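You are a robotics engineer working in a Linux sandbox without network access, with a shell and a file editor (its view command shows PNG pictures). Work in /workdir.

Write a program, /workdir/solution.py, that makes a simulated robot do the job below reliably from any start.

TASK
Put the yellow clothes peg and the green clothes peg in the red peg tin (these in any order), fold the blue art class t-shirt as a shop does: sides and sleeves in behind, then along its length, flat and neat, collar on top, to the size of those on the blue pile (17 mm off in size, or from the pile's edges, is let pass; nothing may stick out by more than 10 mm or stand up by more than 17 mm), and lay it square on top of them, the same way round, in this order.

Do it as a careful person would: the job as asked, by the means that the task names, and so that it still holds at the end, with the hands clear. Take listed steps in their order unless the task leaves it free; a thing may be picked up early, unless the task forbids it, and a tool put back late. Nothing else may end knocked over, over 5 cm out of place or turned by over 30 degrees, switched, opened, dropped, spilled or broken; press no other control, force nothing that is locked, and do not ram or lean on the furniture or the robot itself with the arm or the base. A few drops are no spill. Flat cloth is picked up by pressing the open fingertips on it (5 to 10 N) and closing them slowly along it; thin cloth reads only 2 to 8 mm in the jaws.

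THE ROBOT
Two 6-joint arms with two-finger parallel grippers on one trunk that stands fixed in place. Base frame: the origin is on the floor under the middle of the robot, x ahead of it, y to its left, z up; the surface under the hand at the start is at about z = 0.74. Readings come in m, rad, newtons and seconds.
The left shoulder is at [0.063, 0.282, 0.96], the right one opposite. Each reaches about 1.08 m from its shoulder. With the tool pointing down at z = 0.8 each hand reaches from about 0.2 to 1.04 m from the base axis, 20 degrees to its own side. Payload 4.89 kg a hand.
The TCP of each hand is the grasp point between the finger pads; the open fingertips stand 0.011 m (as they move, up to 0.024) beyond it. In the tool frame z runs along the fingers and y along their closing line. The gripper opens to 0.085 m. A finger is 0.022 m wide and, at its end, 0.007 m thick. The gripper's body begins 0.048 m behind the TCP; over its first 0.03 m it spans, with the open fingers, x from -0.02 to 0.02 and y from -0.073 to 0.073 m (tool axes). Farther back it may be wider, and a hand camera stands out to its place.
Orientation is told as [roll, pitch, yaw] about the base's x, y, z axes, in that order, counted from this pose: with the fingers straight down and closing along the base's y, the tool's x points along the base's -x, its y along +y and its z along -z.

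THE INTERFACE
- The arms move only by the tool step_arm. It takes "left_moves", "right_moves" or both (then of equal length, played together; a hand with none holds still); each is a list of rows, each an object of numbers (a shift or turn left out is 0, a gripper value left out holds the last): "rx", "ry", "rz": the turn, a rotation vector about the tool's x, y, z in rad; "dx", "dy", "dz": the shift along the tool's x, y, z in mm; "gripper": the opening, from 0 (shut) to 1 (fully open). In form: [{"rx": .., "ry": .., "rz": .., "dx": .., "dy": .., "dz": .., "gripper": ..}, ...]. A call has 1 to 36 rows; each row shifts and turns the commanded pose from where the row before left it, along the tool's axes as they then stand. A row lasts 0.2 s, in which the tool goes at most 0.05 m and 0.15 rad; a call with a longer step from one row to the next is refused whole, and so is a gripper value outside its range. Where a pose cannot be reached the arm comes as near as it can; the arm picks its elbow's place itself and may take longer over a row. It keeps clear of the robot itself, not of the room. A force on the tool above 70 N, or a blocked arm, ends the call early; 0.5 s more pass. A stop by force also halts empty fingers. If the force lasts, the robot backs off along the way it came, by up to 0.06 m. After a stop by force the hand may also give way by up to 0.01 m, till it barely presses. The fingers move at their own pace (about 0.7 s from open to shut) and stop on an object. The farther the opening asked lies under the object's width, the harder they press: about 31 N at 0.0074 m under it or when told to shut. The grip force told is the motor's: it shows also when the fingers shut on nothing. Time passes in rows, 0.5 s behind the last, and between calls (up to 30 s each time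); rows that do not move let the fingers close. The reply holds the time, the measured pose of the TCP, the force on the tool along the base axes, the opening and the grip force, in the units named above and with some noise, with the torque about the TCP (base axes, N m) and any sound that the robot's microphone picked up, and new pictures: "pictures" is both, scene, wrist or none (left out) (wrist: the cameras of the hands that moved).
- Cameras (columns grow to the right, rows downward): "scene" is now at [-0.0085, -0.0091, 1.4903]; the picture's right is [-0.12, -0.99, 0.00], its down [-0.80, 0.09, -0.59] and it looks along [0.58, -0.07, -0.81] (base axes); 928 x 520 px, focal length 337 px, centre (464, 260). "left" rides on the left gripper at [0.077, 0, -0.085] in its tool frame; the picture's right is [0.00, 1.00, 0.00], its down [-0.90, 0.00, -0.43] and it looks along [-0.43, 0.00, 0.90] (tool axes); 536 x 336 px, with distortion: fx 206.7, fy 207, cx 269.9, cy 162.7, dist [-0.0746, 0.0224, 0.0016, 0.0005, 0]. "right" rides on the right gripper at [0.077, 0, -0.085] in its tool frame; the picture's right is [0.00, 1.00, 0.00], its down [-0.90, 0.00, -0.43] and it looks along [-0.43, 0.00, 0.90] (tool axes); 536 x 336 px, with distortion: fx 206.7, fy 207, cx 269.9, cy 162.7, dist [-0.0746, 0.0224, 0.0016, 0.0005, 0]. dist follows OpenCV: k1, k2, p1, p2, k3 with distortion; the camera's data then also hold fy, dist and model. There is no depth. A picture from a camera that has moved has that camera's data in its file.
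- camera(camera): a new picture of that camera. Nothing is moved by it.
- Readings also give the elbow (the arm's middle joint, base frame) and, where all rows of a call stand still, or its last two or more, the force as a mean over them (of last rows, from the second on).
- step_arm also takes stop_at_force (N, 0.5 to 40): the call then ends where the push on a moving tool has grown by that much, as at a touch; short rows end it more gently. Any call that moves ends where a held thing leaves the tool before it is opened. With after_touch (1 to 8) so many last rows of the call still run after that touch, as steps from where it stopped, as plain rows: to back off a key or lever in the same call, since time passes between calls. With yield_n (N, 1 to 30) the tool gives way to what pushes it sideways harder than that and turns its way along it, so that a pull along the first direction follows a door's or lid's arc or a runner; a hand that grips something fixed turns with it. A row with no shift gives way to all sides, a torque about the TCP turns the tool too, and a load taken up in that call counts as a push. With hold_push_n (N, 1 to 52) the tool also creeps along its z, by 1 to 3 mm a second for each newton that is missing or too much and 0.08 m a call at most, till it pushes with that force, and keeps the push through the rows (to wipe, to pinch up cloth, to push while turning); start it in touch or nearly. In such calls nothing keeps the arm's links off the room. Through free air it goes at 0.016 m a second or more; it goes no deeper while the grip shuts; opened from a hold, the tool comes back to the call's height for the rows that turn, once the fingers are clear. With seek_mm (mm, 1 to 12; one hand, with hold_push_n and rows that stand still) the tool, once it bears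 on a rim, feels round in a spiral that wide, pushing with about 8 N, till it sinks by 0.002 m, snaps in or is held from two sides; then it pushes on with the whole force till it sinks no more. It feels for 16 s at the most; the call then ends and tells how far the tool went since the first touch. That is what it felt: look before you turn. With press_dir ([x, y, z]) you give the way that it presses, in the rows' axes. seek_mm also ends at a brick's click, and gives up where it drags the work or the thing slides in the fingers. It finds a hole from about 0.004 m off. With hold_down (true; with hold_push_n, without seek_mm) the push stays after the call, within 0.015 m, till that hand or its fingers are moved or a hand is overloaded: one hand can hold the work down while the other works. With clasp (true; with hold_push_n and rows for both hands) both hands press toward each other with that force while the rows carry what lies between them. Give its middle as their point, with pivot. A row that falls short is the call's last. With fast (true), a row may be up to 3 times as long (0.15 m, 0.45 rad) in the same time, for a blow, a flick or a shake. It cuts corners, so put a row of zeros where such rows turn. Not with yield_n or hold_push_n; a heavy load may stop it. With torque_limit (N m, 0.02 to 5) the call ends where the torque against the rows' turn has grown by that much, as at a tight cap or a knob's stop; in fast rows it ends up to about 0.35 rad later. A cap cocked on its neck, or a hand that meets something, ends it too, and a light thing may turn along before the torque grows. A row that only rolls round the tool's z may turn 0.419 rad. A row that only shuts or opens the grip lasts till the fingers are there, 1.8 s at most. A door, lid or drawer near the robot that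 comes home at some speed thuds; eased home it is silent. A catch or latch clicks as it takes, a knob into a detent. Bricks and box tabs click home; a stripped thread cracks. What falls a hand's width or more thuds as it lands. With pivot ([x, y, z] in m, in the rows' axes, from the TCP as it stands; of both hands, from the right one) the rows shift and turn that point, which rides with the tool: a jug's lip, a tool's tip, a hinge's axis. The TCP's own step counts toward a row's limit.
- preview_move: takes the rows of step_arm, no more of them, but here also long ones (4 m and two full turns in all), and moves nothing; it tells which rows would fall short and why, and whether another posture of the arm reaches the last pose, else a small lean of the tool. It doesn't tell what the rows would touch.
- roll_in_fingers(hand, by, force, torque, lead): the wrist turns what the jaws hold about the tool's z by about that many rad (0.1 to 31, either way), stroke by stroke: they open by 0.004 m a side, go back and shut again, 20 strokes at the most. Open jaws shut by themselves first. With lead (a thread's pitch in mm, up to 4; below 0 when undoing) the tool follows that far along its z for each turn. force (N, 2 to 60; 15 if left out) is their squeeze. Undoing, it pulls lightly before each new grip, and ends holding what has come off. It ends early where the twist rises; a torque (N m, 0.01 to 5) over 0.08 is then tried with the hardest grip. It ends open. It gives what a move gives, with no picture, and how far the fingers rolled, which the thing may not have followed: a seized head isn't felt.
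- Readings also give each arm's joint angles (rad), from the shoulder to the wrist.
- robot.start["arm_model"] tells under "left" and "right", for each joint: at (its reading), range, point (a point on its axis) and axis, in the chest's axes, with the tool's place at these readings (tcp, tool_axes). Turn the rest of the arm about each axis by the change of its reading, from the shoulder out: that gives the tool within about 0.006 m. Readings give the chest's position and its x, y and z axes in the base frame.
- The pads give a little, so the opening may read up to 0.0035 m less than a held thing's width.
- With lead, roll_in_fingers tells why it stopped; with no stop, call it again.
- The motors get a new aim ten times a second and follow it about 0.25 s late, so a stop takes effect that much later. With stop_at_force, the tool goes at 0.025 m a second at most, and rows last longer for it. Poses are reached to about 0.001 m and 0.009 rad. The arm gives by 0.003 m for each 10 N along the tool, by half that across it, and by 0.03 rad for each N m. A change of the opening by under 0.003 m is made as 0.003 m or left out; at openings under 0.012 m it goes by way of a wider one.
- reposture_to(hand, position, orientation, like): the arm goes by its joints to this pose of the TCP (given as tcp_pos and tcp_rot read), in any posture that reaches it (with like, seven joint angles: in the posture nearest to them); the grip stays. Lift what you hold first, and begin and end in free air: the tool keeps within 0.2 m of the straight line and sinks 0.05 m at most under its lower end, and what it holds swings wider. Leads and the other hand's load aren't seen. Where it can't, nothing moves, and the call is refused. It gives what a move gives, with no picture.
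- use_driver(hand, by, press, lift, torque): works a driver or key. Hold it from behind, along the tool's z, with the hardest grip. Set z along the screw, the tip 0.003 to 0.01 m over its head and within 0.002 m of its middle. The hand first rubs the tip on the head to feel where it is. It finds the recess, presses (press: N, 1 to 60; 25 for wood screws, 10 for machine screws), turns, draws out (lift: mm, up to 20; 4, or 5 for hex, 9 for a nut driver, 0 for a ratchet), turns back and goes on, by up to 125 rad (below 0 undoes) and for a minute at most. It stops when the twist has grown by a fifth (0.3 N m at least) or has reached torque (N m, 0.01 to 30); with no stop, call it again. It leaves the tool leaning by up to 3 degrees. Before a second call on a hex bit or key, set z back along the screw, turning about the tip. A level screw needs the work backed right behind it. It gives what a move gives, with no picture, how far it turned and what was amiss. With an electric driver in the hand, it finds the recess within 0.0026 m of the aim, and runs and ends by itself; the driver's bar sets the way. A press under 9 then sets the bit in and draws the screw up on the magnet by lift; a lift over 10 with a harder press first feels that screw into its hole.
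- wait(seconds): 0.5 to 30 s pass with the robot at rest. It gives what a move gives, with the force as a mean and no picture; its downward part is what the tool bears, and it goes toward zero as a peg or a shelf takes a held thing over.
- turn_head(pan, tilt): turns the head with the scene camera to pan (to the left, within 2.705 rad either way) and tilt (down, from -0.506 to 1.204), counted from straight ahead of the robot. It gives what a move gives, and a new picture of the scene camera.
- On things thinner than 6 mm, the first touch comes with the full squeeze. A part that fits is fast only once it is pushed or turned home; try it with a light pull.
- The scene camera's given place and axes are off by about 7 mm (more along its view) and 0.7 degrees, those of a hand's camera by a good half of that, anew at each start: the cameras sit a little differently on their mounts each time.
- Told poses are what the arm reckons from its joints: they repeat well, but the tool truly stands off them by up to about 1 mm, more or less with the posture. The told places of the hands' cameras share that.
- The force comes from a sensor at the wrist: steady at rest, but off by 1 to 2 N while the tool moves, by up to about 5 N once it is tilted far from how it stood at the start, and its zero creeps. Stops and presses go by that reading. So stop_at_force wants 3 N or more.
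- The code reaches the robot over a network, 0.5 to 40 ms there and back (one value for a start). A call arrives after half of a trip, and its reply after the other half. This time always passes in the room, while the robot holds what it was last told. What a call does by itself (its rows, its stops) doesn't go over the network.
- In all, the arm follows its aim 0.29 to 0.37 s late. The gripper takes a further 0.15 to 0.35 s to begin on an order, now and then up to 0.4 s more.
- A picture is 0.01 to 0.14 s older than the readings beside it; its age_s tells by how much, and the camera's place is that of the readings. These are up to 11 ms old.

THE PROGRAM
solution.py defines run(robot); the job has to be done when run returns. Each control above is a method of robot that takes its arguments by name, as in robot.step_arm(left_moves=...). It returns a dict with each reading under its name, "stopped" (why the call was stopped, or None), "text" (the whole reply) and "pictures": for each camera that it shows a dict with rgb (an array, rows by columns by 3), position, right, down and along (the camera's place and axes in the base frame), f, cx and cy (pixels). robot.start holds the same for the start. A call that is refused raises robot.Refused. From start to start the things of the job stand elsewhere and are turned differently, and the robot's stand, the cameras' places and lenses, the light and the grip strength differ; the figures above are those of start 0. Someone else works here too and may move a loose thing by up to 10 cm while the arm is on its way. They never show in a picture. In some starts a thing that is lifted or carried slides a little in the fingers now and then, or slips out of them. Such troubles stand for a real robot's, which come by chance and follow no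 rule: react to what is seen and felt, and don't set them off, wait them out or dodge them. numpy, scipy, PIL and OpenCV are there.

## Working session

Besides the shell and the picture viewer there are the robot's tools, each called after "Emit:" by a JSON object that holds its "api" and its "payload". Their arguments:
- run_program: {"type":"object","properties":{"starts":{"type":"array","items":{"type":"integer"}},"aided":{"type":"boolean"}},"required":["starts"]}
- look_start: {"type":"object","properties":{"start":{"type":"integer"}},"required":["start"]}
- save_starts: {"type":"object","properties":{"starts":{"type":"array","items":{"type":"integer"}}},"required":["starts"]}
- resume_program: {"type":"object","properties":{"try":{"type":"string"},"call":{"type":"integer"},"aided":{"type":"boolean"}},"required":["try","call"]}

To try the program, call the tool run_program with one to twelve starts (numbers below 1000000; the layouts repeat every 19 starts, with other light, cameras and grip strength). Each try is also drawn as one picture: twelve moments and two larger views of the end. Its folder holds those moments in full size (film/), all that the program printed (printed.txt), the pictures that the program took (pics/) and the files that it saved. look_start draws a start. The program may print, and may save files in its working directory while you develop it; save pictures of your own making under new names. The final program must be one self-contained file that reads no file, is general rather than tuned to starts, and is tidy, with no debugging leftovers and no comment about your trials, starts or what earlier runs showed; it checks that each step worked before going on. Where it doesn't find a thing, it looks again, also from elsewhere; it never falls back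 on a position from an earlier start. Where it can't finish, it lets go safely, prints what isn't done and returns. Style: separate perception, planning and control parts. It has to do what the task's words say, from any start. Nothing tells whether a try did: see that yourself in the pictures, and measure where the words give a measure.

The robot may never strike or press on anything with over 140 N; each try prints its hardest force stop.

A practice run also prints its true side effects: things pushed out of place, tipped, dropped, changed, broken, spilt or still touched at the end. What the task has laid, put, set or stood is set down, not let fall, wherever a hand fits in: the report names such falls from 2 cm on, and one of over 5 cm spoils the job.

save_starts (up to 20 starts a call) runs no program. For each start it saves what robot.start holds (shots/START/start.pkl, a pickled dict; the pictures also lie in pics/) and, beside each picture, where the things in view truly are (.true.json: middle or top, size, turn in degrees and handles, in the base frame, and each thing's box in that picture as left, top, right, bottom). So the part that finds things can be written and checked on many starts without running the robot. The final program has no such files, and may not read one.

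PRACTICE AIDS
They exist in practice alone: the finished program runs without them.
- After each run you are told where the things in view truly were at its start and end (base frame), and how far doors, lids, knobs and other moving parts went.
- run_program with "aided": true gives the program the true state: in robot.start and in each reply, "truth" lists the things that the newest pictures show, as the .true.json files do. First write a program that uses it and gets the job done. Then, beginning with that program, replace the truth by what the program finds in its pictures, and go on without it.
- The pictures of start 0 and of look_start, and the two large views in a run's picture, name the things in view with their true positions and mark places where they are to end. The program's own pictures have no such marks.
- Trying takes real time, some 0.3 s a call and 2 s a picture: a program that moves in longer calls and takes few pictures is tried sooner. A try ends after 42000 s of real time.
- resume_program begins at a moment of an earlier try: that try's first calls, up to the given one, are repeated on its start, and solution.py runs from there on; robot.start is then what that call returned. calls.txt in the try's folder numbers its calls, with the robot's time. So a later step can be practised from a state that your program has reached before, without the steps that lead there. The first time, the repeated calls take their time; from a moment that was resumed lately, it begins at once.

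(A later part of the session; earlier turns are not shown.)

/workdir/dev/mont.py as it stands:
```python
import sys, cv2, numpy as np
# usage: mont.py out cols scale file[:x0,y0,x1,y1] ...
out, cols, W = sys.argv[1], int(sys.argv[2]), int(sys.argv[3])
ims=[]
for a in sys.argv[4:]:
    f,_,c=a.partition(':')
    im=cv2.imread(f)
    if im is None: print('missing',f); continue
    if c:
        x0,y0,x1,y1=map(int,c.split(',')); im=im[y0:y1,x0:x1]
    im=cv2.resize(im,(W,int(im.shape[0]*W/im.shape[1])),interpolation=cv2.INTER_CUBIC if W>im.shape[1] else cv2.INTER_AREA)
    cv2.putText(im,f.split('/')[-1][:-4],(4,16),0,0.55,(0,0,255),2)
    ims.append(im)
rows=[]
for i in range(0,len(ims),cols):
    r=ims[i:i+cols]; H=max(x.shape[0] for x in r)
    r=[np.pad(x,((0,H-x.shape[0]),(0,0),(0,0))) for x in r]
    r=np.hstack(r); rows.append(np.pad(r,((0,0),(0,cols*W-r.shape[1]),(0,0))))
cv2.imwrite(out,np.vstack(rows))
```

View /workdir/view/a.png

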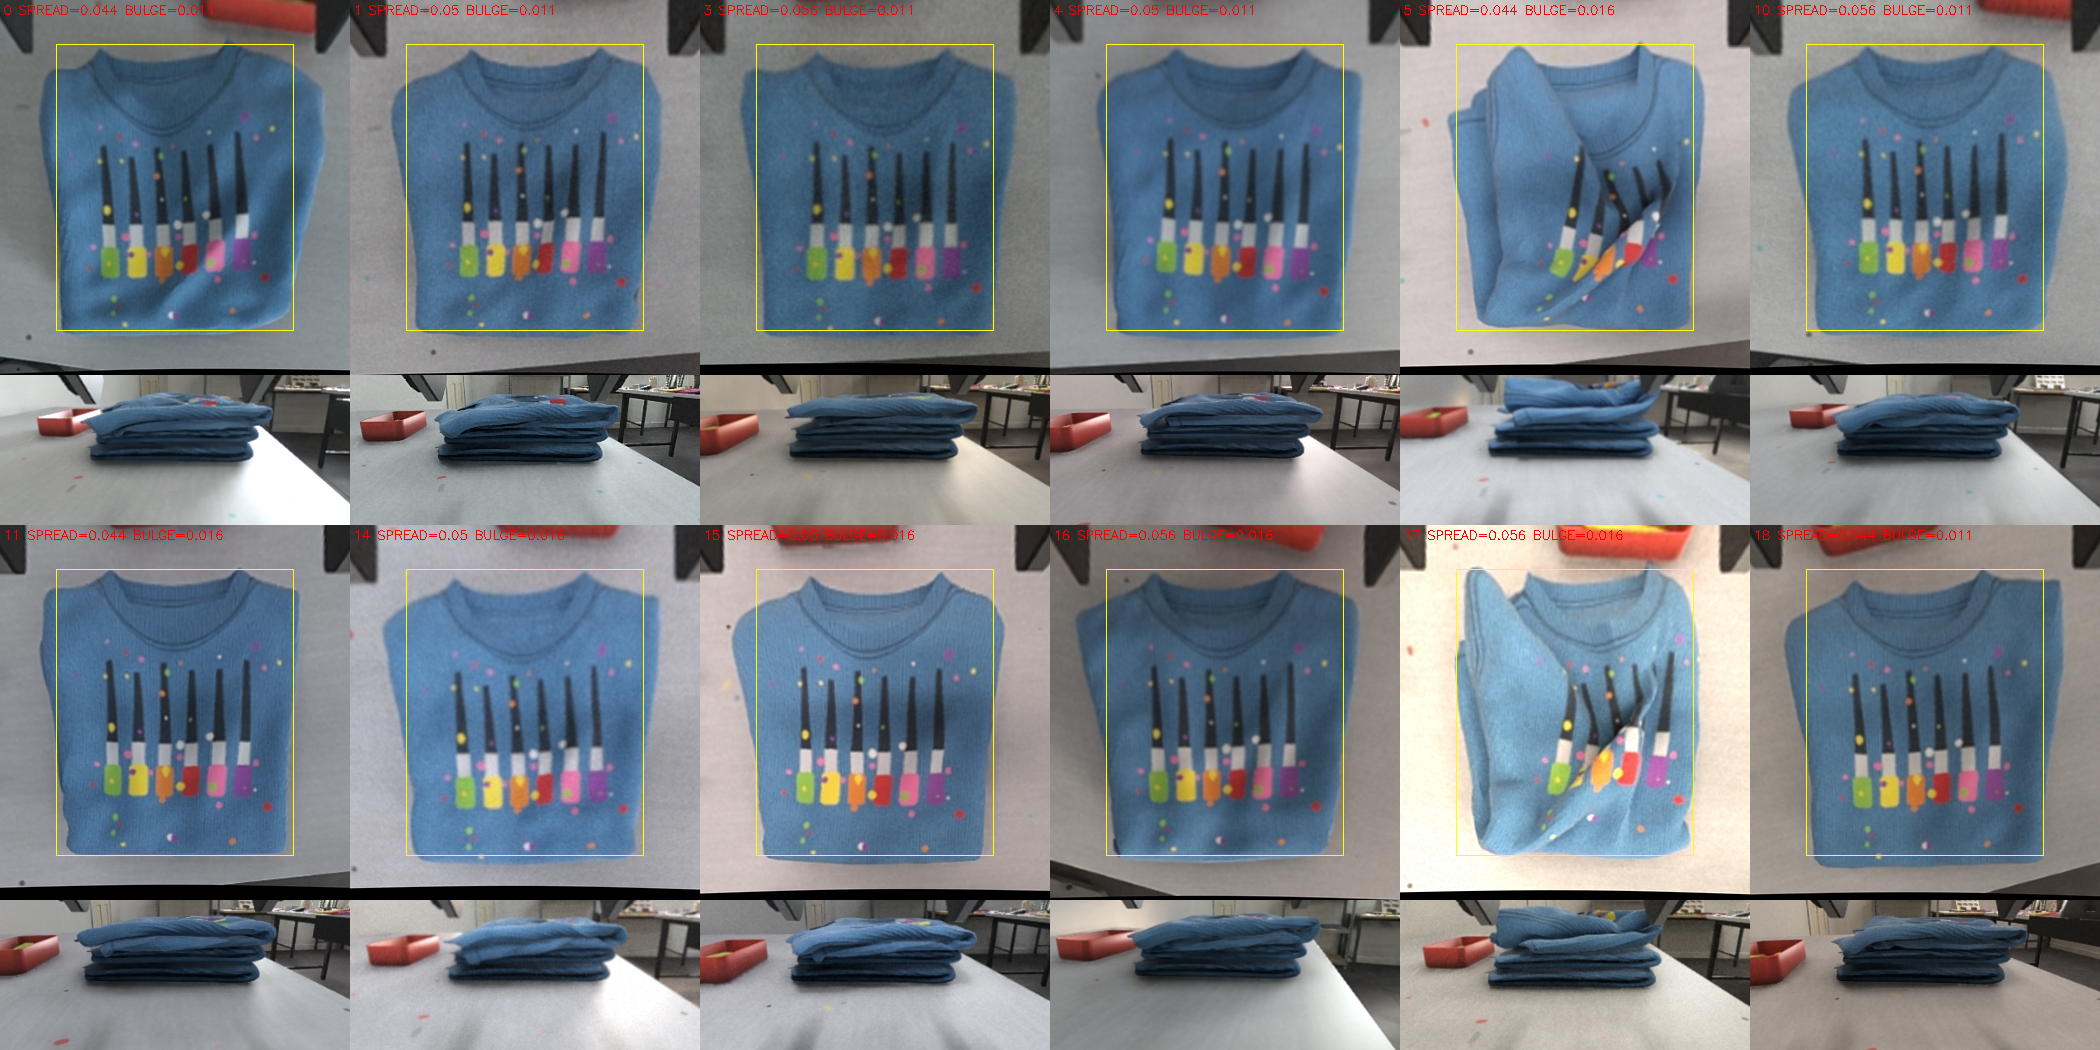

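```bash
cd /workdir && for s in 5 17 15 0; do echo $s; grep -E "^REL (strip|moved|laid)" runs/017_start$s/log.txt | tail -5 | cut -c5-; done; ls runs/017_start5/film; tail -25 runs/017_start5/calls.txt | cut -c1-110
```

```text
5
strip corners (-213,89,6) (-219,-84,-6) (209,-80,4) (200,82,-7) own (-216,18,-7) (-218,-16,-6) (121,75,-7) (129,-54,-3) neck (210,-3,-6) mid (12,1,-1) top 16
moved corners (11,470,57) (136,391,45) (212,463,41) (62,560,50) own (68,480,38) (127,443,33) (81,483,71) (147,453,77) neck (123,491,29) mid (111,468,140) top 250
moved corners (56,-60,55) (164,-81,46) (152,95,51) (59,83,60) own (97,46,42) (99,-27,41) (106,37,79) (118,-33,80) neck (135,2,33) mid (109,2,145) top 254
moved corners (-103,-82,11) (101,-96,10) (90,108,14) (-103,77,8) own (79,43,8) (73,-28,9) (58,35,7) (62,-33,19) neck (109,1,1) mid (-7,2,12) top 34
laid corners (-105,-84,19) (100,-93,9) (84,112,13) (-111,79,18) own (76,47,8) (72,-26,9) (54,36,7) (59,-32,18) neck (106,4,1) mid (-9,2,12) top 33
17
strip corners (-211,88,5) (-214,-88,-6) (225,-50,-1) (200,84,-7) own (-212,17,-7) (-217,-28,-6) (114,75,-7) (134,-54,-2) neck (208,-12,-6) mid (13,2,0) top 19
moved corners (97,486,57) (194,369,55) (280,452,43) (170,550,44) own (153,465,47) (195,419,41) (159,474,81) (197,447,59) neck (212,465,30) mid (184,457,142) top 254
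moved corners (64,90,63) (49,-58,60) (169,-64,48) (167,86,51) own (93,38,52) (89,-29,45) (104,36,85) (116,-4,62) neck (135,-4,34) mid (107,8,147) top 258
moved corners (-107,79,7) (-104,-81,7) (111,-77,17) (94,102,-6) own (67,34,6) (67,-33,10) (49,34,9) (77,-5,4) neck (111,-4,1) mid (-7,6,13) top 34
laid corners (-112,79,25) (-105,-83,15) (109,-80,16) (83,112,-17) own (67,33,5) (67,-34,10) (49,33,9) (77,-5,4) neck (109,-7,1) mid (-7,6,13) top 33
15
strip corners (-218,86,2) (-217,-89,-6) (226,-52,-1) (201,86,-7) own (-218,20,-6) (-219,-30,-6) (118,70,-7) (126,-64,-2) neck (209,-2,-6) mid (10,1,0) top 14
moved corners (56,628,56) (178,534,52) (257,609,60) (116,707,58) own (103,638,36) (178,588,38) (129,634,80) (187,602,73) neck (182,639,31) mid (156,620,142) top 250
moved corners (64,93,57) (57,-64,58) (166,-83,66) (149,96,51) own (95,64,38) (104,-36,43) (107,31,84) (119,-22,72) neck (143,-7,36) mid (111,4,146) top 256
moved corners (-106,80,20) (-100,-83,26) (99,-86,17) (85,111,3) own (80,64,11) (74,-35,15) (53,30,5) (64,-19,19) neck (104,1,1) mid (-9,5,13) top 33
laid corners (-113,85,15) (-113,-82,20) (95,-89,16) (84,109,3) own (80,62,10) (72,-37,14) (52,28,5) (62,-21,18) neck (101,-1,1) mid (-11,4,13) top 34
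0
strip corners (-217,90,5) (-215,-93,1) (208,-83,3) (199,88,0) own (-221,26,-6) (-215,-25,-6) (124,62,-7) (119,-56,1) neck (209,-1,-6) mid (11,-1,-1) top 15
moved corners (164,537,53) (270,415,38) (360,479,44) (230,603,46) own (214,531,38) (289,423,30) (253,493,46) (275,490,80) neck (263,521,25) mid (256,503,137) top 250
moved corners (59,83,56) (47,-68,44) (141,-112,47) (149,92,59) own (92,49,40) (66,-77,33) (94,-18,42) (105,-25,83) neck (113,8,27) mid (104,-1,139) top 254
moved corners (-103,89,24) (-100,-86,9) (89,-123,7) (93,103,9) own (81,52,11) (48,-89,5) (88,-17,4) (53,-25,17) neck (113,7,0) mid (-3,-3,12) top 36
laid corners (-110,88,23) (-102,-86,8) (85,-126,5) (94,101,9) own (81,52,10) (45,-90,5) (86,-20,4) (52,-27,17) neck (109,4,1) mid (-4,-3,12) top 36
00_0s.png
01_17s.png
02_42s.png
03_55s.png
04_70s.png
05_92s.png
06_110s.png
07_138s.png
08_167s.png
09_198s.png
10_252s.png
11_301s.png
147 244.4 s step_arm
148 245.5 s step_arm
149 252.1 s step_arm
150 255.6 s step_arm
151 259.5 s step_arm
152 264.6 s step_arm
153 267.3 s step_arm
154 270.7 s step_arm
155 272.3 s step_arm
156 273.3 s wait
157 273.4 s camera
158 274.4 s wait
159 274.4 s camera
160 275.9 s step_arm
161 279.5 s step_arm
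162 287.2 s step_arm
163 288.0 s step_arm
164 291.9 s step_arm
165 293.4 s step_arm
166 294.4 s wait
167 294.4 s camera
168 295.5 s wait
169 295.5 s camera
170 297.0 s step_arm
171 300.7 s step_arm
```

```bash
cd /workdir && grep -h pat_flat runs/017_start{5,17,15,0}/log.txt | cut -c1-220; python dev/rep2.py 017 laid
```

```text
  #161 t=279.5 real=975 pat_flat/travel 15 l [0.5513, 0.55, 1.0312] F[-0.1, -0.2, 0.4] w0.0848 r [0.6482, -0.1221, 0.9144] F[-0.4, -0.2, 0.0] w0.0304 
  #162 t=287.2 real=1044 pat_flat/move 35 r [0.6315, -0.2681, 0.8541] F[-0.4, 0.4, -0.4] w0.0304 
  #161 t=279.5 real=927 pat_flat/travel 13 l [0.5492, 0.5491, 1.031] F[-0.3, -0.4, -0.1] w0.0848 r [0.7109, -0.2366, 0.9161] F[-0.1, -0.2, 0.0] w0.03 
  #162 t=287.2 real=1007 pat_flat/move 35 r [0.7225, -0.3823, 0.8551] F[-0.2, 0.6, -0.1] w0.03 
  #131 t=241.7 real=894 pat_flat/travel 16 l [0.5525, 0.5495, 1.0315] F[0.1, -0.3, 0.5] w0.0852 r [0.6122, -0.4052, 0.9152] F[-0.4, -0.2, 0.8] w0.03 
  #132 t=249.3 real=979 pat_flat/move 35 r [0.6081, -0.5519, 0.8553] F[0.1, -0.2, 0.2] w0.03 
  #131 t=225.7 real=831 pat_flat/travel 14 l [0.5487, 0.5499, 1.033] F[-0.2, 0.5, 0.1] w0.0853 r [0.5425, -0.3049, 0.9144] F[-0.4, -0.1, 0.7] w0.0295 
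  #132 t=233.3 real=922 pat_flat/move 35 r [0.5623, -0.452, 0.854] F[0.2, 0.1, 0.2] w0.0295 
```

View /workdir/view/a.png

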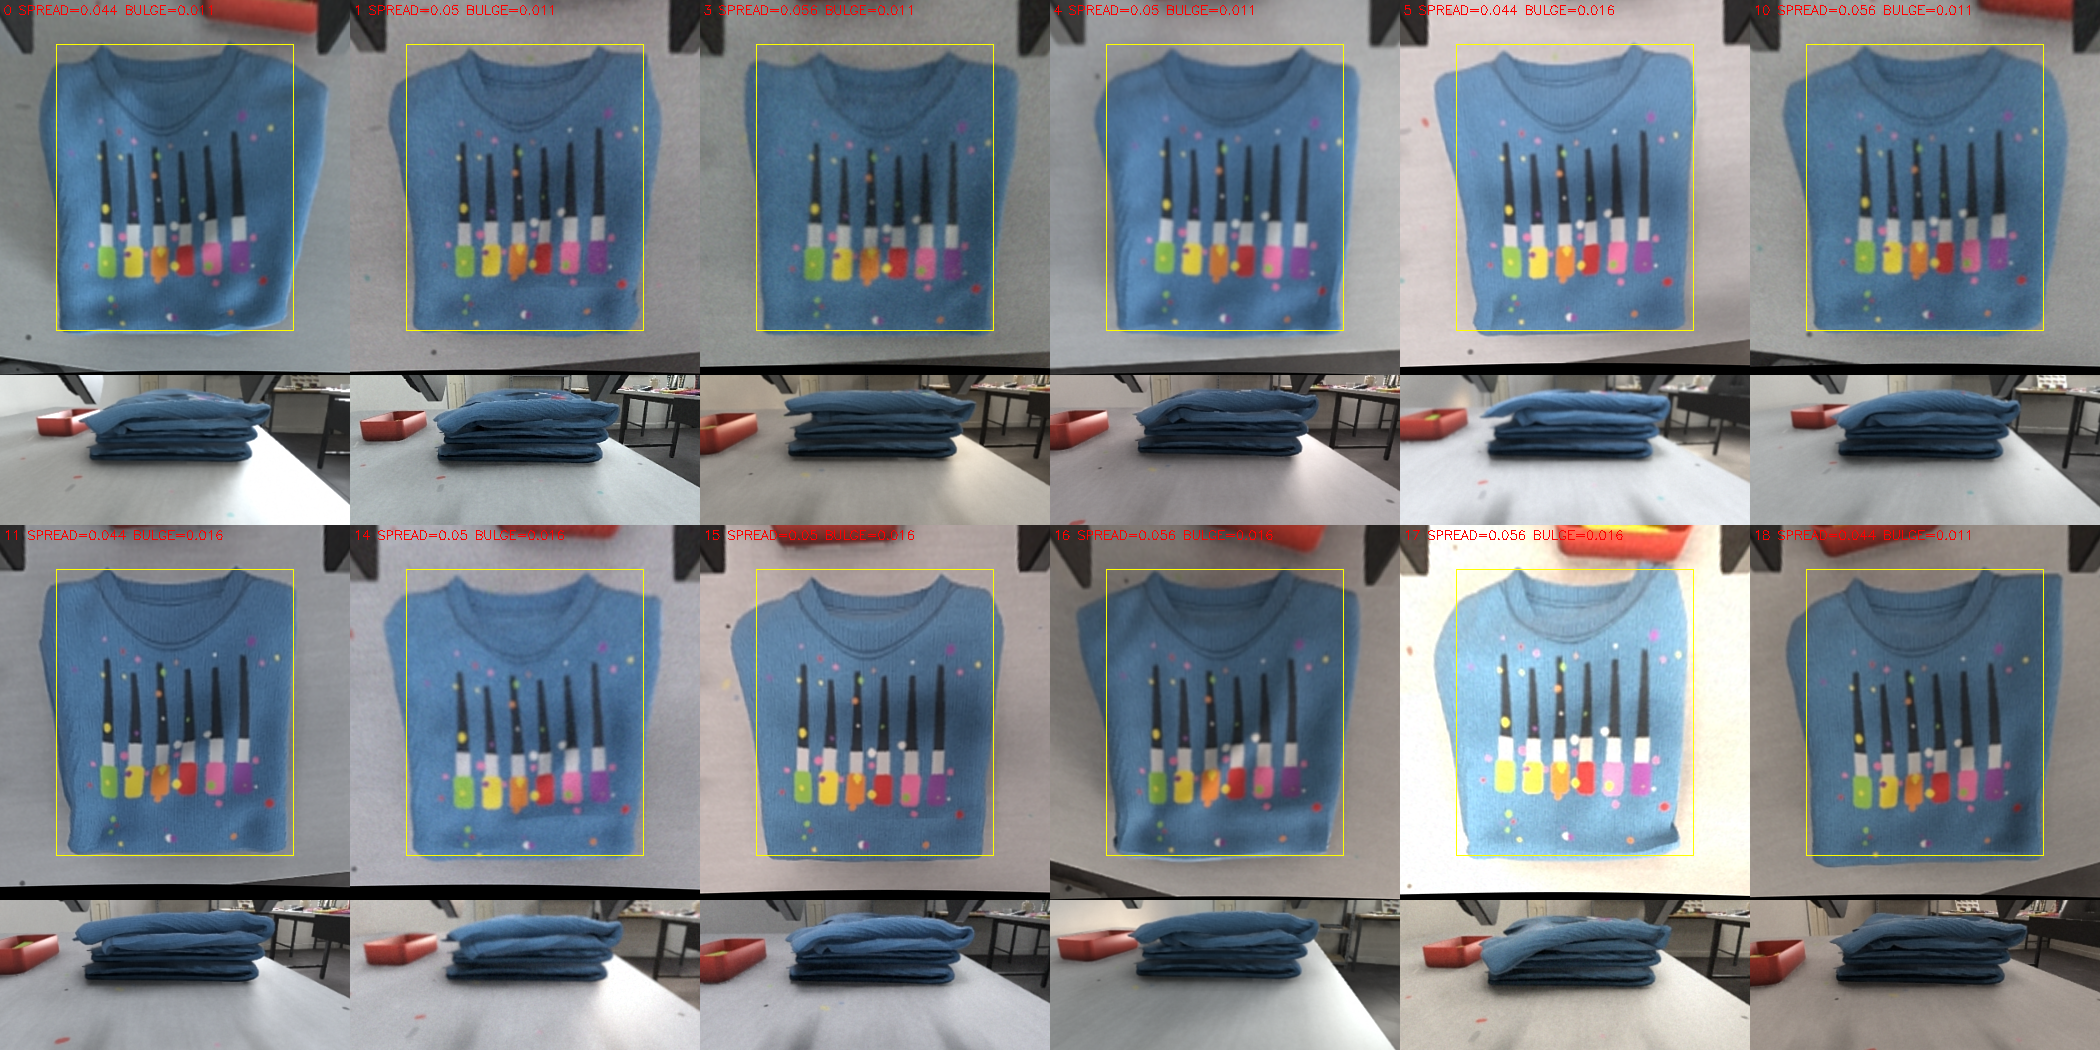

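```bash
cd /workdir && ls runs | cut -d_ -f1 | uniq -c | tr '\n' ' '; echo; cat dev/harness.py | sed -n 11,200p; ls -la dev/e*.py | awk '{print $6,$7,$8,$9}'
```

```text
      1 002       1 003       1 004       2 005       1 006      10 008       1 009       1 010       1 011      12 013       1 014       3 015      12 016      12 017 
        for t in robot.start["truth"]:
            if t["name"].startswith("folded") and t["centre"][2] > 0.76: self.pile = V(*t["centre"][:2], 0.782); self.hp = rad(t["yaw"] + 90)
            if t["name"] == "peg tin": self.edge = t["top"][0] - 0.39
        print("pile", self.pile.tolist(), self.hp)
    def thr(self, ps, tag, **kw):
        A = self.A
        A.through({s: [p[s] for p in ps] for s in SIDES}, **kw)
        A.log(tag)
        print("   err", {s: np.round((A.pose(s)[0] - ps[-1][s][0]) * 1000, 1).tolist() for s in SIDES}, short(A.cloth()))
        if A.r["stopped"] or "short" in A.r["text"]: print("TROUBLE", tag, [l for l in A.r["text"].split("\n") if "row" in l])
        self.save(tag)
    def save(self, tag):
        import json
        for c, p in (self.A.r.get("pictures") or {}).items():
            cv2.imwrite(f"z_{tag}_{c}.png", np.ascontiguousarray(p["rgb"][:, :, ::-1]))
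            json.dump({k: (v.tolist() if hasattr(v, "tolist") else v) for k, v in p.items() if k != "rgb"}, open(f"z_{tag}_{c}.json", "w"))
    def pinch(self, op, tag, force=7, n=3):
        A = self.A
        A.raw(left_moves=[{}] * 2, right_moves=[{}] * 2, hold_push_n=force); A.log("push")
        g = [dict(gripper=op / 0.085 * (1 - i / n)) for i in range(1, n + 1)]
        A.raw(left_moves=g, right_moves=g, hold_push_n=force, pictures="wrist"); A.log(tag); self.save(tag)
    def rel(self, tag, o, h):
        c = self.A.cloth(); u, v = frame(h)
        f = lambda q: " ".join("(%d,%d,%d)" % (1000 * (p - o) @ u, 1000 * (p - o) @ v, 1000 * (p - o)[2]) for p in np.array(q))
        print("REL", tag, "corners", f(c["corners"]), "own", f(c["own_corners"]), "neck", f([c["neck"]]), "mid", f([c["centre"]]), "top %d" % (1000 * (c["top_z"] - o[2])))
Jan 1 18:09 dev/e1.py
Jan 1 20:16 dev/e10.py
Jan 1 20:56 dev/e11.py
Jan 1 18:20 dev/e2.py
Jan 1 18:28 dev/e3.py
Jan 1 18:29 dev/e4.py
Jan 1 18:42 dev/e5.py
Jan 1 18:45 dev/e6.py
Jan 1 19:37 dev/e7.py
Jan 1 19:46 dev/e8.py
Jan 1 20:02 dev/e9.py
Jan 1 21:21 dev/edit.py
```

```bash
cd /workdir && sed -n 1,200p dev/e7.py | grep -v "^$" | cut -c1-230 | tail -48; for d in runs/008_* runs/013_*; do echo "$d $(grep -h '^variant' $d/printed.txt | cut -c1-150)"; grep -h "REL" $d/printed.txt | tail -1 | cut -c5-; done
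```

```text
def run(robot):
    global BB
    X = Res(robot, (0.618,-0.23,0.782), 0.0698); A=X.A; thr=X.thr; pile,hp=X.pile,X.hp; up,vp=frame(hp)
    centre,h1 = V(0.7316,0.157,TABLE), rad(40); u1,v1=frame(h1)
    c=A.cloth(); q=np.array(c["corners"]); a=(q-centre)@u1; b=(q-centre)@v1
    a0=np.sort(a)[:2].mean(); OP=0.040; BB=0.035
    ll,lr=28,28; LEAN2.update(left=-rad(ll),right=rad(lr))
    mid=centre+(a0+0.207)*u1+b.mean()*v1
    thr([pose2(mid,h1,0,0.15,g=OP), pose2(mid,h1,0,0.03)], "over2")
    thr([pose2(mid,h1,0,0.004)], "near2", step=0.009)
    X.pinch(OP,"pinch2", n=2)
    ps=[]; e=8
    for k,(s,z,r) in enumerate(LIFT2[0]+LIFT2[1]):
        w=min(1,k/2); LEAN2.update(left=-rad(ll+e*w),right=rad(lr+e*w))
        ps.append(pose2(mid,h1,s,z,min(r,40)))
    thr(ps, "lift2", step=0.035)
    m0,m1=mid+0.13*u1+0.28*Z, pile+0.095*up+0.235*Z
    thr([pose2(m0+(m1-m0)*i/8,h1+(hp-h1)*i/8,0,0,40) for i in range(1,9)], "carried", step=0.04, pictures="both")
    X.rel("hang",m1,hp)
    thr([pose2(pile,hp,*x) for x in ((0.09,0.21,40),(0.06,0.18,36),(0.01,0.13,28))], "put1", step=0.022, pictures="both")
    X.rel("put1",pile,hp)
    ps=[pose2(pile,hp,-0.045,0.07,20)]
    LEAN2.update(left=-rad(ll),right=rad(lr))
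    thr(ps+[pose2(pile,hp,-0.088,0.010,15)], "put2", step=0.022, pictures="both")
    X.rel("put2",pile,hp)
    thr([pose2(pile,hp,-0.098,0.012,15,0.028)]*3, "open", pictures="wrist")
    thr([pose2(pile,hp,-0.112,0.05,15), pose2(pile,hp,-0.115,0.12,5)], "away2", step=0.02)
    X.views("end")
runs/008_start108 
runs/008_start127 
runs/008_start146 
runs/008_start165 
runs/008_start184 
runs/008_start203 
runs/008_start32 
runs/008_start51 
runs/008_start70 
runs/008_start89 
runs/013_start116 
runs/013_start135 
runs/013_start154 
runs/013_start173 
runs/013_start192 
runs/013_start21 
runs/013_start211 
runs/013_start230 
runs/013_start40 
runs/013_start59 
runs/013_start78 
runs/013_start97 
```

```bash
cd /workdir && ls runs/008_start108 | head -20; for d in runs/008_* runs/013_*; do f=$(ls $d/log.txt $d/printed.txt 2>/dev/null | head -1); echo "${d#runs/} $(grep -h '^variant' $f | cut -c9-150) $(grep -h '^pinch2' $f | grep -o 'w[= ]*0\.[0-9]*' | tr '\n' ' ')"; grep -h "REL" $f | tail -1 | cut -c5-; done
```

```text
calls.txt
film
film.png
log.txt
pics
printed.txt
solution.py
z_away_left.json
z_away_left.png
z_away_right.json
z_away_right.png
z_away_scene.json
z_away_scene.png
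z_carried_left.json
z_carried_left.png
z_carried_right.json
z_carried_right.png
z_carried_scene.json
z_carried_scene.png
z_end_left.json
008_start108 108 {'taper': 1} 
final corners (-117,77,13) (-128,-85,11) (71,-109,17) (70,112,9) own (79,91,-1) (68,-67,6) (24,20,6) (52,0,4) neck (81,-18,1) mid (-21,0,12) top 35
008_start127 127 {'peel': 0.0} 
final corners (-120,90,22) (-126,-88,14) (71,-112,8) (58,119,1) own (59,42,18) (59,-50,5) (27,12,8) (41,-1,10) neck (82,-3,1) mid (-27,0,12) top 33
008_start146 146 {'op': 0.065} 
final corners (-142,88,11) (-154,-78,10) (47,-118,-4) (53,95,1) own (30,24,5) (29,-31,7) (7,-1,5) (17,-29,14) neck (66,-14,1) mid (-49,-5,11) top 32
008_start165 165 {'spread': 0.005} 
final corners (-126,90,10) (-135,-88,24) (64,-114,3) (74,94,4) own (64,51,7) (49,-52,5) (10,9,5) (28,-7,8) neck (81,-6,1) mid (-33,-2,12) top 32
008_start184 184 {'peel': -1.0} 
final corners (-107,89,15) (-124,-81,5) (71,-118,0) (67,117,13) own (50,95,-8) (62,-43,4) (26,10,4) (58,11,5) neck (89,-10,1) mid (-18,2,13) top 41
008_start203 203 {'D': 1} 
final corners (-78,330,-29) (41,175,-40) (366,441,-25) (257,570,-41) own (-43,276,-40) (2,219,-40) (216,504,-41) (266,428,-37) neck (322,501,-40) mid (160,389,-35) top -18
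008_start32 32 {} 
final corners (-125,88,10) (-131,-80,22) (68,-110,2) (59,114,-3) own (54,32,5) (56,-43,9) (25,8,4) (42,1,10) neck (85,0,1) mid (-29,0,12) top 32
008_start51 51 {'BB': 0.042, 'lean': (25, 25)} 
final corners (-121,76,24) (-114,-89,19) (86,-103,8) (75,101,19) own (71,66,6) (59,-35,4) (22,17,5) (40,-12,16) neck (90,-3,1) mid (-20,-1,13) top 38
008_start70 70 {'BB': 0.072} 
final corners (-114,83,7) (-111,-87,11) (87,-102,6) (77,112,-7) own (60,47,3) (48,-32,8) (20,10,5) (58,16,1) neck (96,-2,1) mid (-19,3,14) top 39
008_start89 89 {'extra': 20} 
final corners (-121,80,16) (-131,-82,14) (76,-101,7) (67,104,1) own (64,66,5) (39,-26,4) (15,33,13) (39,-8,14) neck (82,-2,1) mid (-26,1,14) top 34
013_start116 116 {'D': 1, 'bb': 0.06, 'peel': 0.4} 
end corners (-89,162,-32) (-95,-103,2) (85,-78,9) (87,103,-8) own (84,95,-14) (59,-66,1) (-32,-55,13) (-46,125,-41) neck (58,-2,20) mid (-3,11,9) top 47
013_start135 135 {'W': 0.172, 'extra': 0} 
end corners (-121,78,10) (-115,-92,11) (88,-98,4) (84,92,3) own (42,53,7) (45,-42,6) (4,24,11) (34,-20,5) neck (95,-7,1) mid (-28,-2,14) top 43
013_start154 154 {'W': 0.172, 'extra': 8} 
end corners (-114,79,13) (-107,-85,25) (81,-97,6) (89,84,9) own (47,46,4) (48,-21,3) (16,32,12) (33,-35,20) neck (91,-5,1) mid (-27,0,15) top 49
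013_start173 173 {'W': 0.172, 'BB': 0.043, 'extra': 8} 
end corners (-119,77,17) (-107,-86,27) (87,-96,5) (83,91,0) own (31,47,3) (41,-36,4) (-1,21,15) (33,-4,1) neck (94,-5,1) mid (-27,0,17) top 47
013_start192 192 {'W': 0.172, 'op': 0.055, 'extra': 3, 'spread': 0.003} 
end corners (-128,78,13) (-117,-88,2) (76,-79,6) (68,97,4) own (0,28,1) (14,-5,1) (5,35,15) (11,-46,26) neck (73,9,5) mid (-41,4,17) top 44
013_start21 21 {'D': 1} 
end corners (-102,156,-28) (-64,-93,2) (108,-90,14) (82,128,-26) own (86,93,-19) (96,-71,1) (-48,-5,4) (-85,138,-41) neck (71,-4,17) mid (3,12,7) top 59
013_start211 211 {'W': 0.178, 'BB': 0.04, 'extra': 4, 'spread': 0.002} 
end corners (-123,71,13) (-116,-82,22) (94,-80,10) (65,95,5) own (38,58,1) (31,-33,4) (8,32,6) (18,-49,22) neck (86,-2,1) mid (-36,-2,16) top 50
013_start230 230 {'W': 0.172, 'BB': 0.03, 'extra': 0, 'lean': (33, 33)} 
end corners (-136,70,10) (-107,-82,20) (78,-94,6) (69,88,1) own (8,25,4) (25,-14,4) (-1,35,15) (23,-43,24) neck (81,-4,2) mid (-37,0,18) top 50
013_start40 40 {'D': 1, 'bb': 0.052, 'at': 0.395} 
end corners (-81,126,6) (-121,-92,-6) (96,-58,3) (119,91,-11) own (73,92,-23) (49,-47,1) (-115,-65,15) (-92,106,-1) neck (72,3,21) mid (-1,12,11) top 41
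013_start59 59 {'D': 1, 'bb': 0.075, 'at': 0.385} 
end corners (-91,127,-20) (-90,-118,14) (93,-132,-21) (103,109,-17) own (100,87,-22) (93,-132,-21) (-67,-1,4) (-78,37,9) neck (51,6,6) mid (-14,1,5) top 36
013_start78 78 {'D': 1, 'bb': 0.06, 'at': 0.405, 'op': 0.05} 
end corners (-28,161,-35) (-64,-85,11) (96,-119,-10) (114,108,-12) own (88,95,-9) (95,-100,-23) (-40,15,5) (-10,85,5) neck (92,-4,24) mid (16,12,9) top 44
013_start97 97 {'D': 1, 'bb': 0.06, 'at': 0.37} 
end corners (-107,114,-19) (-88,-119,0) (78,-128,-35) (100,109,-5) own (89,98,-40) (86,-94,-35) (-61,25,12) (-97,119,-16) neck (15,-1,6) mid (-6,9,7) top 43
```

```bash
cd /workdir && awk '/^LIFT2|^def pose2|^def run/{p=1} p' runs/013_start135/solution.py | grep -v "^$" | cut -c1-200 | tail -60; ls runs/013_start135 | grep png | tr '\n' ' '
```

```text
    thr([pose2(pile+s0*up,hp,*x) for x in ((0.085,0.22,40),(0.055,0.19,36),(0.005,0.14,28))], "put1", step=0.022, pictures="wrist")
    X.rel("put1",pile,hp)
    ps=[pose2(pile,hp,-0.055,0.075,20)]
    LEAN2.update(left=-rad(ll),right=rad(lr))
    thr(ps+[pose2(pile,hp,-0.092,0.025,15),pose2(pile,hp,-0.094,0.014,15)], "put2", step=0.022, pictures="wrist")
    X.rel("put2",pile,hp)
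    thr([pose2(pile,hp,-0.103,0.016,15,0.028)]*3, "open")
    thr([pose2(pile,hp,-0.117,0.055,15), pose2(pile,hp,-0.12,0.12,5)], "away2", step=0.02)
def pat(X):
    A=X.A; pile,hp=X.pile,X.hp; u,v=frame(hp)
    A.go(left=(pile+0.33*v+0.2*Z,axes(0,0,hp-0.8),None), step=0.05, turn=0.15)
    R=axes(0,0,hp+np.pi/2)
    X.dabs("right",[pile+a*u+b*v for b,As in ((0.075,(0.06,-0.01,-0.078)),(-0.075,(-0.078,-0.01,0.06))) for a in As],R,0.006,up=0.048)
VAR = {21:dict(D=1), 40:dict(D=1,bb=0.052,at=0.395), 59:dict(D=1,bb=0.075,at=0.385), 78:dict(D=1,bb=0.06,at=0.405,op=0.05), 97:dict(D=1,bb=0.06,at=0.37), 116:dict(D=1,bb=0.06,peel=0.4),
       135:dict(W=0.172,extra=0), 154:dict(W=0.172,extra=8), 173:dict(W=0.172,BB=0.043,extra=8), 192:dict(W=0.172,op=0.055,extra=3,spread=0.003), 211:dict(W=0.178,BB=0.04,extra=4,spread=0.002), 230:di
def strip(X, centre, h1, W):
    global B1, WID, LAY1
    thr=X.thr; hem,h0=X.hem,X.h0; u,v=frame(h0); u1,v1=frame(h1)
    k=W/0.186; B1=0.095*k; WID=W
    LAY1=[[(0.15+(1-k)*0.093,0.322-(1-k)*0.095,0),(0.05,0.245-(1-k)*0.13,0),(-0.02,0.182*k,0)]]+[[(d*k,max(z*k,0.009),r) for d,z,r in L] for L in LAY1[1:]]
    mid0 = hem+AM*u+B1*v; OP=0.034
    thr([pose1(mid0,h0,0,0.10,g=OP), pose1(mid0,h0,0,0.015)], "over", step=0.05, turn=0.15)
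    thr([pose1(mid0,h0,0,0.002)], "near", step=0.007)
    X.pinch(OP,"pinch1",n=2)
    thr(lift1(hem,h0,centre,h1), "lift", step=0.04)
    thr(lay1(centre,h1,0), "lay0", step=0.025)
    thr(lay1(centre,h1,1)+lay1(centre,h1,2), "lay2", step=0.022)
    f2=centre-WID/2*v1+(WID-0.186)*v1
    thr([pose1(f2,h1,0.176,0.014,54,0.016)]*2+[pose1(f2,h1,0.205,0.018,54), pose1(f2,h1,0.23,0.09,30), pose1(f2,h1,0.20,0.22,0)], "away", step=0.035, pictures="both")
    X.rel("strip",centre,h1)
def foldD(X, centre, h1, P):
    A=X.A; thr=X.thr; pile,hp=X.pile,X.hp; up,vp=frame(hp); u1,v1=frame(h1)
    c=A.cloth(); q=np.array(c["corners"]); a=(q-centre)@u1; b=(q-centre)@v1
    a0=np.sort(a)[:2].mean(); OP=P.get("op",0.040); bb=P.get("bb",0.062); at=P.get("at",0.395)
    mid=centre+(a0+at)*u1+b.mean()*v1
    D=lambda m,h,s,z,r=0,g=None: poseD(m,h,s,z,r,g,bb,(35,3))
    thr([D(mid,h1,0,0.13,g=OP), D(mid,h1,0,0.03)], "over2", step=0.05, turn=0.15)
    thr([D(mid,h1,0,0.004)], "near2", step=0.009)
    X.pinch(OP,"pinch2", n=2)
    pe=P.get("peel",1.0); H=at+0.035
    thr([D(mid,h1,s*pe,z,r) for s,z,r in ((-0.01,0.03,0),(-0.14,0.19,15),(-0.27,0.32,25),(-0.34,H,30))], "lift2", step=0.035, pictures="scene")
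    e=at-0.395
    m0,m1=mid-0.34*pe*u1+H*Z, pile+0.085*up+(0.40+e)*Z
    thr([D(m0+(m1-m0)*i/10,h1+(hp-h1)*i/10,0,0,30+4*i) for i in range(1,11)], "carried", step=0.04, pictures="both")
    X.rel("hang",m1,hp)
    f=pile-0.112*up
    thr([D(f,hp,d,z+e,r) for d,z,r in ((0.197,0.385,70),(0.18,0.355,65),(0.06,0.24,40),(-0.02,0.175,20))], "put1", step=0.025, pictures="both")
    X.rel("put1",pile,hp)
    k=1+e/0.165
    thr([D(f,hp,d*k,z*k,r) for d,z,r in ((0.03,0.16,15),(0.08,0.12,12),(0.125,0.07,10),(0.155,0.03,5),(0.162,0.011,0))], "put2", step=0.022, pictures="wrist")
    X.rel("put2",pile,hp)
    d=0.162*k
    thr([D(f,hp,d+OP/2*t,0.011,0,0.006+OP*t) for t in (0.25,0.5,0.75,1,1,1)]+[D(f,hp,d+OP/2,0.13)], "away2", step=0.03)
def run(robot):
    X = Exp(robot, VAR); X.__class__=Res; A=X.A; P=X.P
    centre,h1 = (V(0.555,0.06,TABLE), rad(84)) if P.get("D") else (V(0.62,0.07,TABLE), rad(55))
    strip(X,centre,h1,P.get("W",0.186))
    if P.get("D"): foldD(X,centre,h1,P)
    else: foldM(X,centre,h1,dict(P,s0=-0.02,at=0.202))
    X.views("end")
film.png z_away_left.png z_away_right.png z_away_scene.png z_carried_left.png z_carried_right.png z_end_left.png z_end_right.png z_end_scene.png z_pinch1_left.png z_pinch1_right.png z_pinch2_left.png z_pinch2_right.png z_put1_left.png z_put1_right.png z_put2_left.png z_put2_right.png 
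```

```bash
cd /workdir && awk '/^def foldM/{p=1} /^def pat/{p=0} p' runs/013_start135/solution.py | head -22 | cut -c1-200; grep -A7 -E "^(LIFT2|def pose2)" runs/013_start135/solution.py | cut -c1-200 | head -24; for s in 135 154 173 192 211 230; do grep -E "^REL (strip|hang)" runs/013_start$s/log.txt | cut -c5-; done; python dev/rep2.py 013 end;  python dev/mont.py view/b.png 4 480 runs/013_start135/z_{carried,put1,put2}_left.png runs/013_start135/z_carried_right.png runs/008_start32/z_carried_{left,right}.png runs/008_start32/z_carried_scene.png:500,100,900,400 runs/008_start89/z_carried_scene.png:500,100,900,400
```

```text
def foldM(X, centre, h1, P):
    global BB
    A=X.A; thr=X.thr; pile,hp=X.pile,X.hp; up,vp=frame(hp); u1,v1=frame(h1)
    c=A.cloth(); q=np.array(c["corners"]); a=(q-centre)@u1; b=(q-centre)@v1
    a0=np.sort(a)[:2].mean(); OP=P.get("op",0.040); BB=P.get("BB",0.035)
    ll,lr=P.get("lean",(28,28)); LEAN2.update(left=-rad(ll),right=rad(lr))
    mid=centre+(a0+P.get("at",0.197))*u1+b.mean()*v1
    thr([pose2(mid,h1,0,0.12,g=OP), pose2(mid,h1,0,0.03)], "over2", step=0.05, turn=0.15)
    thr([pose2(mid,h1,0,0.004)], "near2", step=0.009)
    X.pinch(OP,"pinch2", n=2)
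    ps=[]; e=P.get("extra",8); BB+=P.get("spread",0)
    for k,(s,z,r) in enumerate(LIFT2[0]+LIFT2[1]):
        w=min(1,k/2); LEAN2.update(left=-rad(ll+e*w),right=rad(lr+e*w))
        ps.append(pose2(mid,h1,s,z,min(r,40)))
    thr(ps, "lift2", step=0.035)
    s0=P.get("s0",0.0)
    m0,m1=mid+0.13*u1+0.28*Z, pile+(0.09+s0)*up+0.245*Z
    thr([pose2(m0+(m1-m0)*i/8,h1+(hp-h1)*i/8,0,0,40) for i in range(1,9)], "carried", step=0.04, pictures="wrist")
    X.rel("hang",m1,hp)
    thr([pose2(pile+s0*up,hp,*x) for x in ((0.085,0.22,40),(0.055,0.19,36),(0.005,0.14,28))], "put1", step=0.022, pictures="wrist")
    X.rel("put1",pile,hp)
    ps=[pose2(pile,hp,-0.055,0.075,20)]
def pose2(mid, h, s, z, roll=0.0, g=None):
    u, v = frame(h)
    return {k: hand(mid + s * u + z * Z + (BB if k == "left" else -BB) * v, h + np.pi / 2, LEAN2[k], rad(roll), k == "left", g) for k in SIDES}
def lift1(hem, h0, centre, h1):
    u, v = frame(h0); u1, v1 = frame(h1)
    m0 = hem + AM * u + B1 * v; m1 = centre - WID / 2 * v1 + 0.19 * v1
    return [pose1(m0 + (m1 - m0) * w, h0 + (h1 - h0) * w, -0.05 * np.sin(np.pi * t), 0.355 * t) for t, w in ((0.12, 0.0), (0.3, 0.2), (0.5, 0.5), (0.7, 0.8), (0.85, 0.95), (1.0, 1.0))]
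LAY1 = [[(0.15, 0.322, 0), (0.05, 0.245, 0), (-0.02, 0.182, 0)],
--
LIFT2 = [[(0.02, 0.04, 5), (0.08, 0.12, 25)], [(0.13, 0.20, 40), (0.13, 0.28, 45)]]
def lay1(centre, h1, k):
    f2 = centre - WID / 2 * frame(h1)[1]
    return [pose1(f2, h1, *x) for x in LAY1[k]]
def margin(ps):
    m = 9
    for p in ps:
        c = check(p)
strip corners (-204,84,23) (-209,-90,3) (219,-79,12) (205,92,3) own (-206,29,2) (-209,-21,1) (127,70,1) (139,-53,5) neck (220,0,2) mid (21,0,7) top 25
hang corners (-42,74,-183) (-41,-63,-176) (62,-93,-191) (51,84,-192) own (-7,49,-198) (3,-34,-198) (-8,31,-154) (19,-28,-160) neck (32,-9,-207) mid (6,-1,-96) top 12
strip corners (-207,84,3) (-207,-91,11) (217,-80,14) (210,86,8) own (-207,17,1) (-210,-25,2) (130,70,1) (139,-61,5) neck (219,-3,2) mid (21,0,7) top 24
hang corners (-30,80,-185) (-43,-54,-187) (54,-84,-194) (60,77,-192) own (-2,47,-197) (-1,-20,-197) (-3,32,-156) (14,-39,-155) neck (25,0,-208) mid (6,1,-94) top 14
strip corners (-206,93,12) (-207,-91,11) (215,-82,6) (206,83,3) own (-207,30,2) (-209,-24,1) (128,70,1) (139,-48,6) neck (219,0,2) mid (21,2,7) top 26
hang corners (-37,80,-186) (-42,-67,-186) (51,-93,-188) (52,92,-183) own (-9,42,-196) (-3,-29,-197) (-12,25,-156) (14,-11,-160) neck (27,-1,-203) mid (5,1,-93) top 13
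strip corners (-206,85,15) (-207,-91,11) (214,-85,6) (210,88,6) own (-206,16,1) (-209,-24,2) (131,65,1) (138,-63,7) neck (220,0,2) mid (21,0,7) top 23
hang corners (-32,74,-179) (-12,-84,-25) (57,-72,-187) (54,88,-179) own (-24,23,-182) (-12,-4,-182) (-1,30,-139) (27,-48,-122) neck (20,8,-194) mid (6,1,-82) top 19
strip corners (-206,85,14) (-199,-101,2) (226,-70,20) (206,84,1) own (-210,23,2) (-202,-31,2) (139,60,1) (131,-56,10) neck (221,-8,2) mid (23,-2,8) top 24
hang corners (-54,73,-182) (-11,-83,-2) (61,-69,-180) (48,88,-181) own (-13,51,-202) (-5,-24,-196) (3,37,-147) (24,-47,-124) neck (22,-2,-202) mid (5,-1,-90) top 16
strip corners (-206,85,16) (-206,-89,2) (216,-82,4) (216,81,13) own (-206,12,2) (-207,-19,2) (132,72,1) (137,-42,5) neck (221,3,2) mid (23,1,7) top 23
hang corners (-25,91,-180) (-12,-78,0) (62,-80,-187) (44,84,-185) own (-18,33,-184) (-5,-10,-195) (2,42,-150) (24,-40,-132) neck (21,0,-199) mid (7,3,-88) top 15
```

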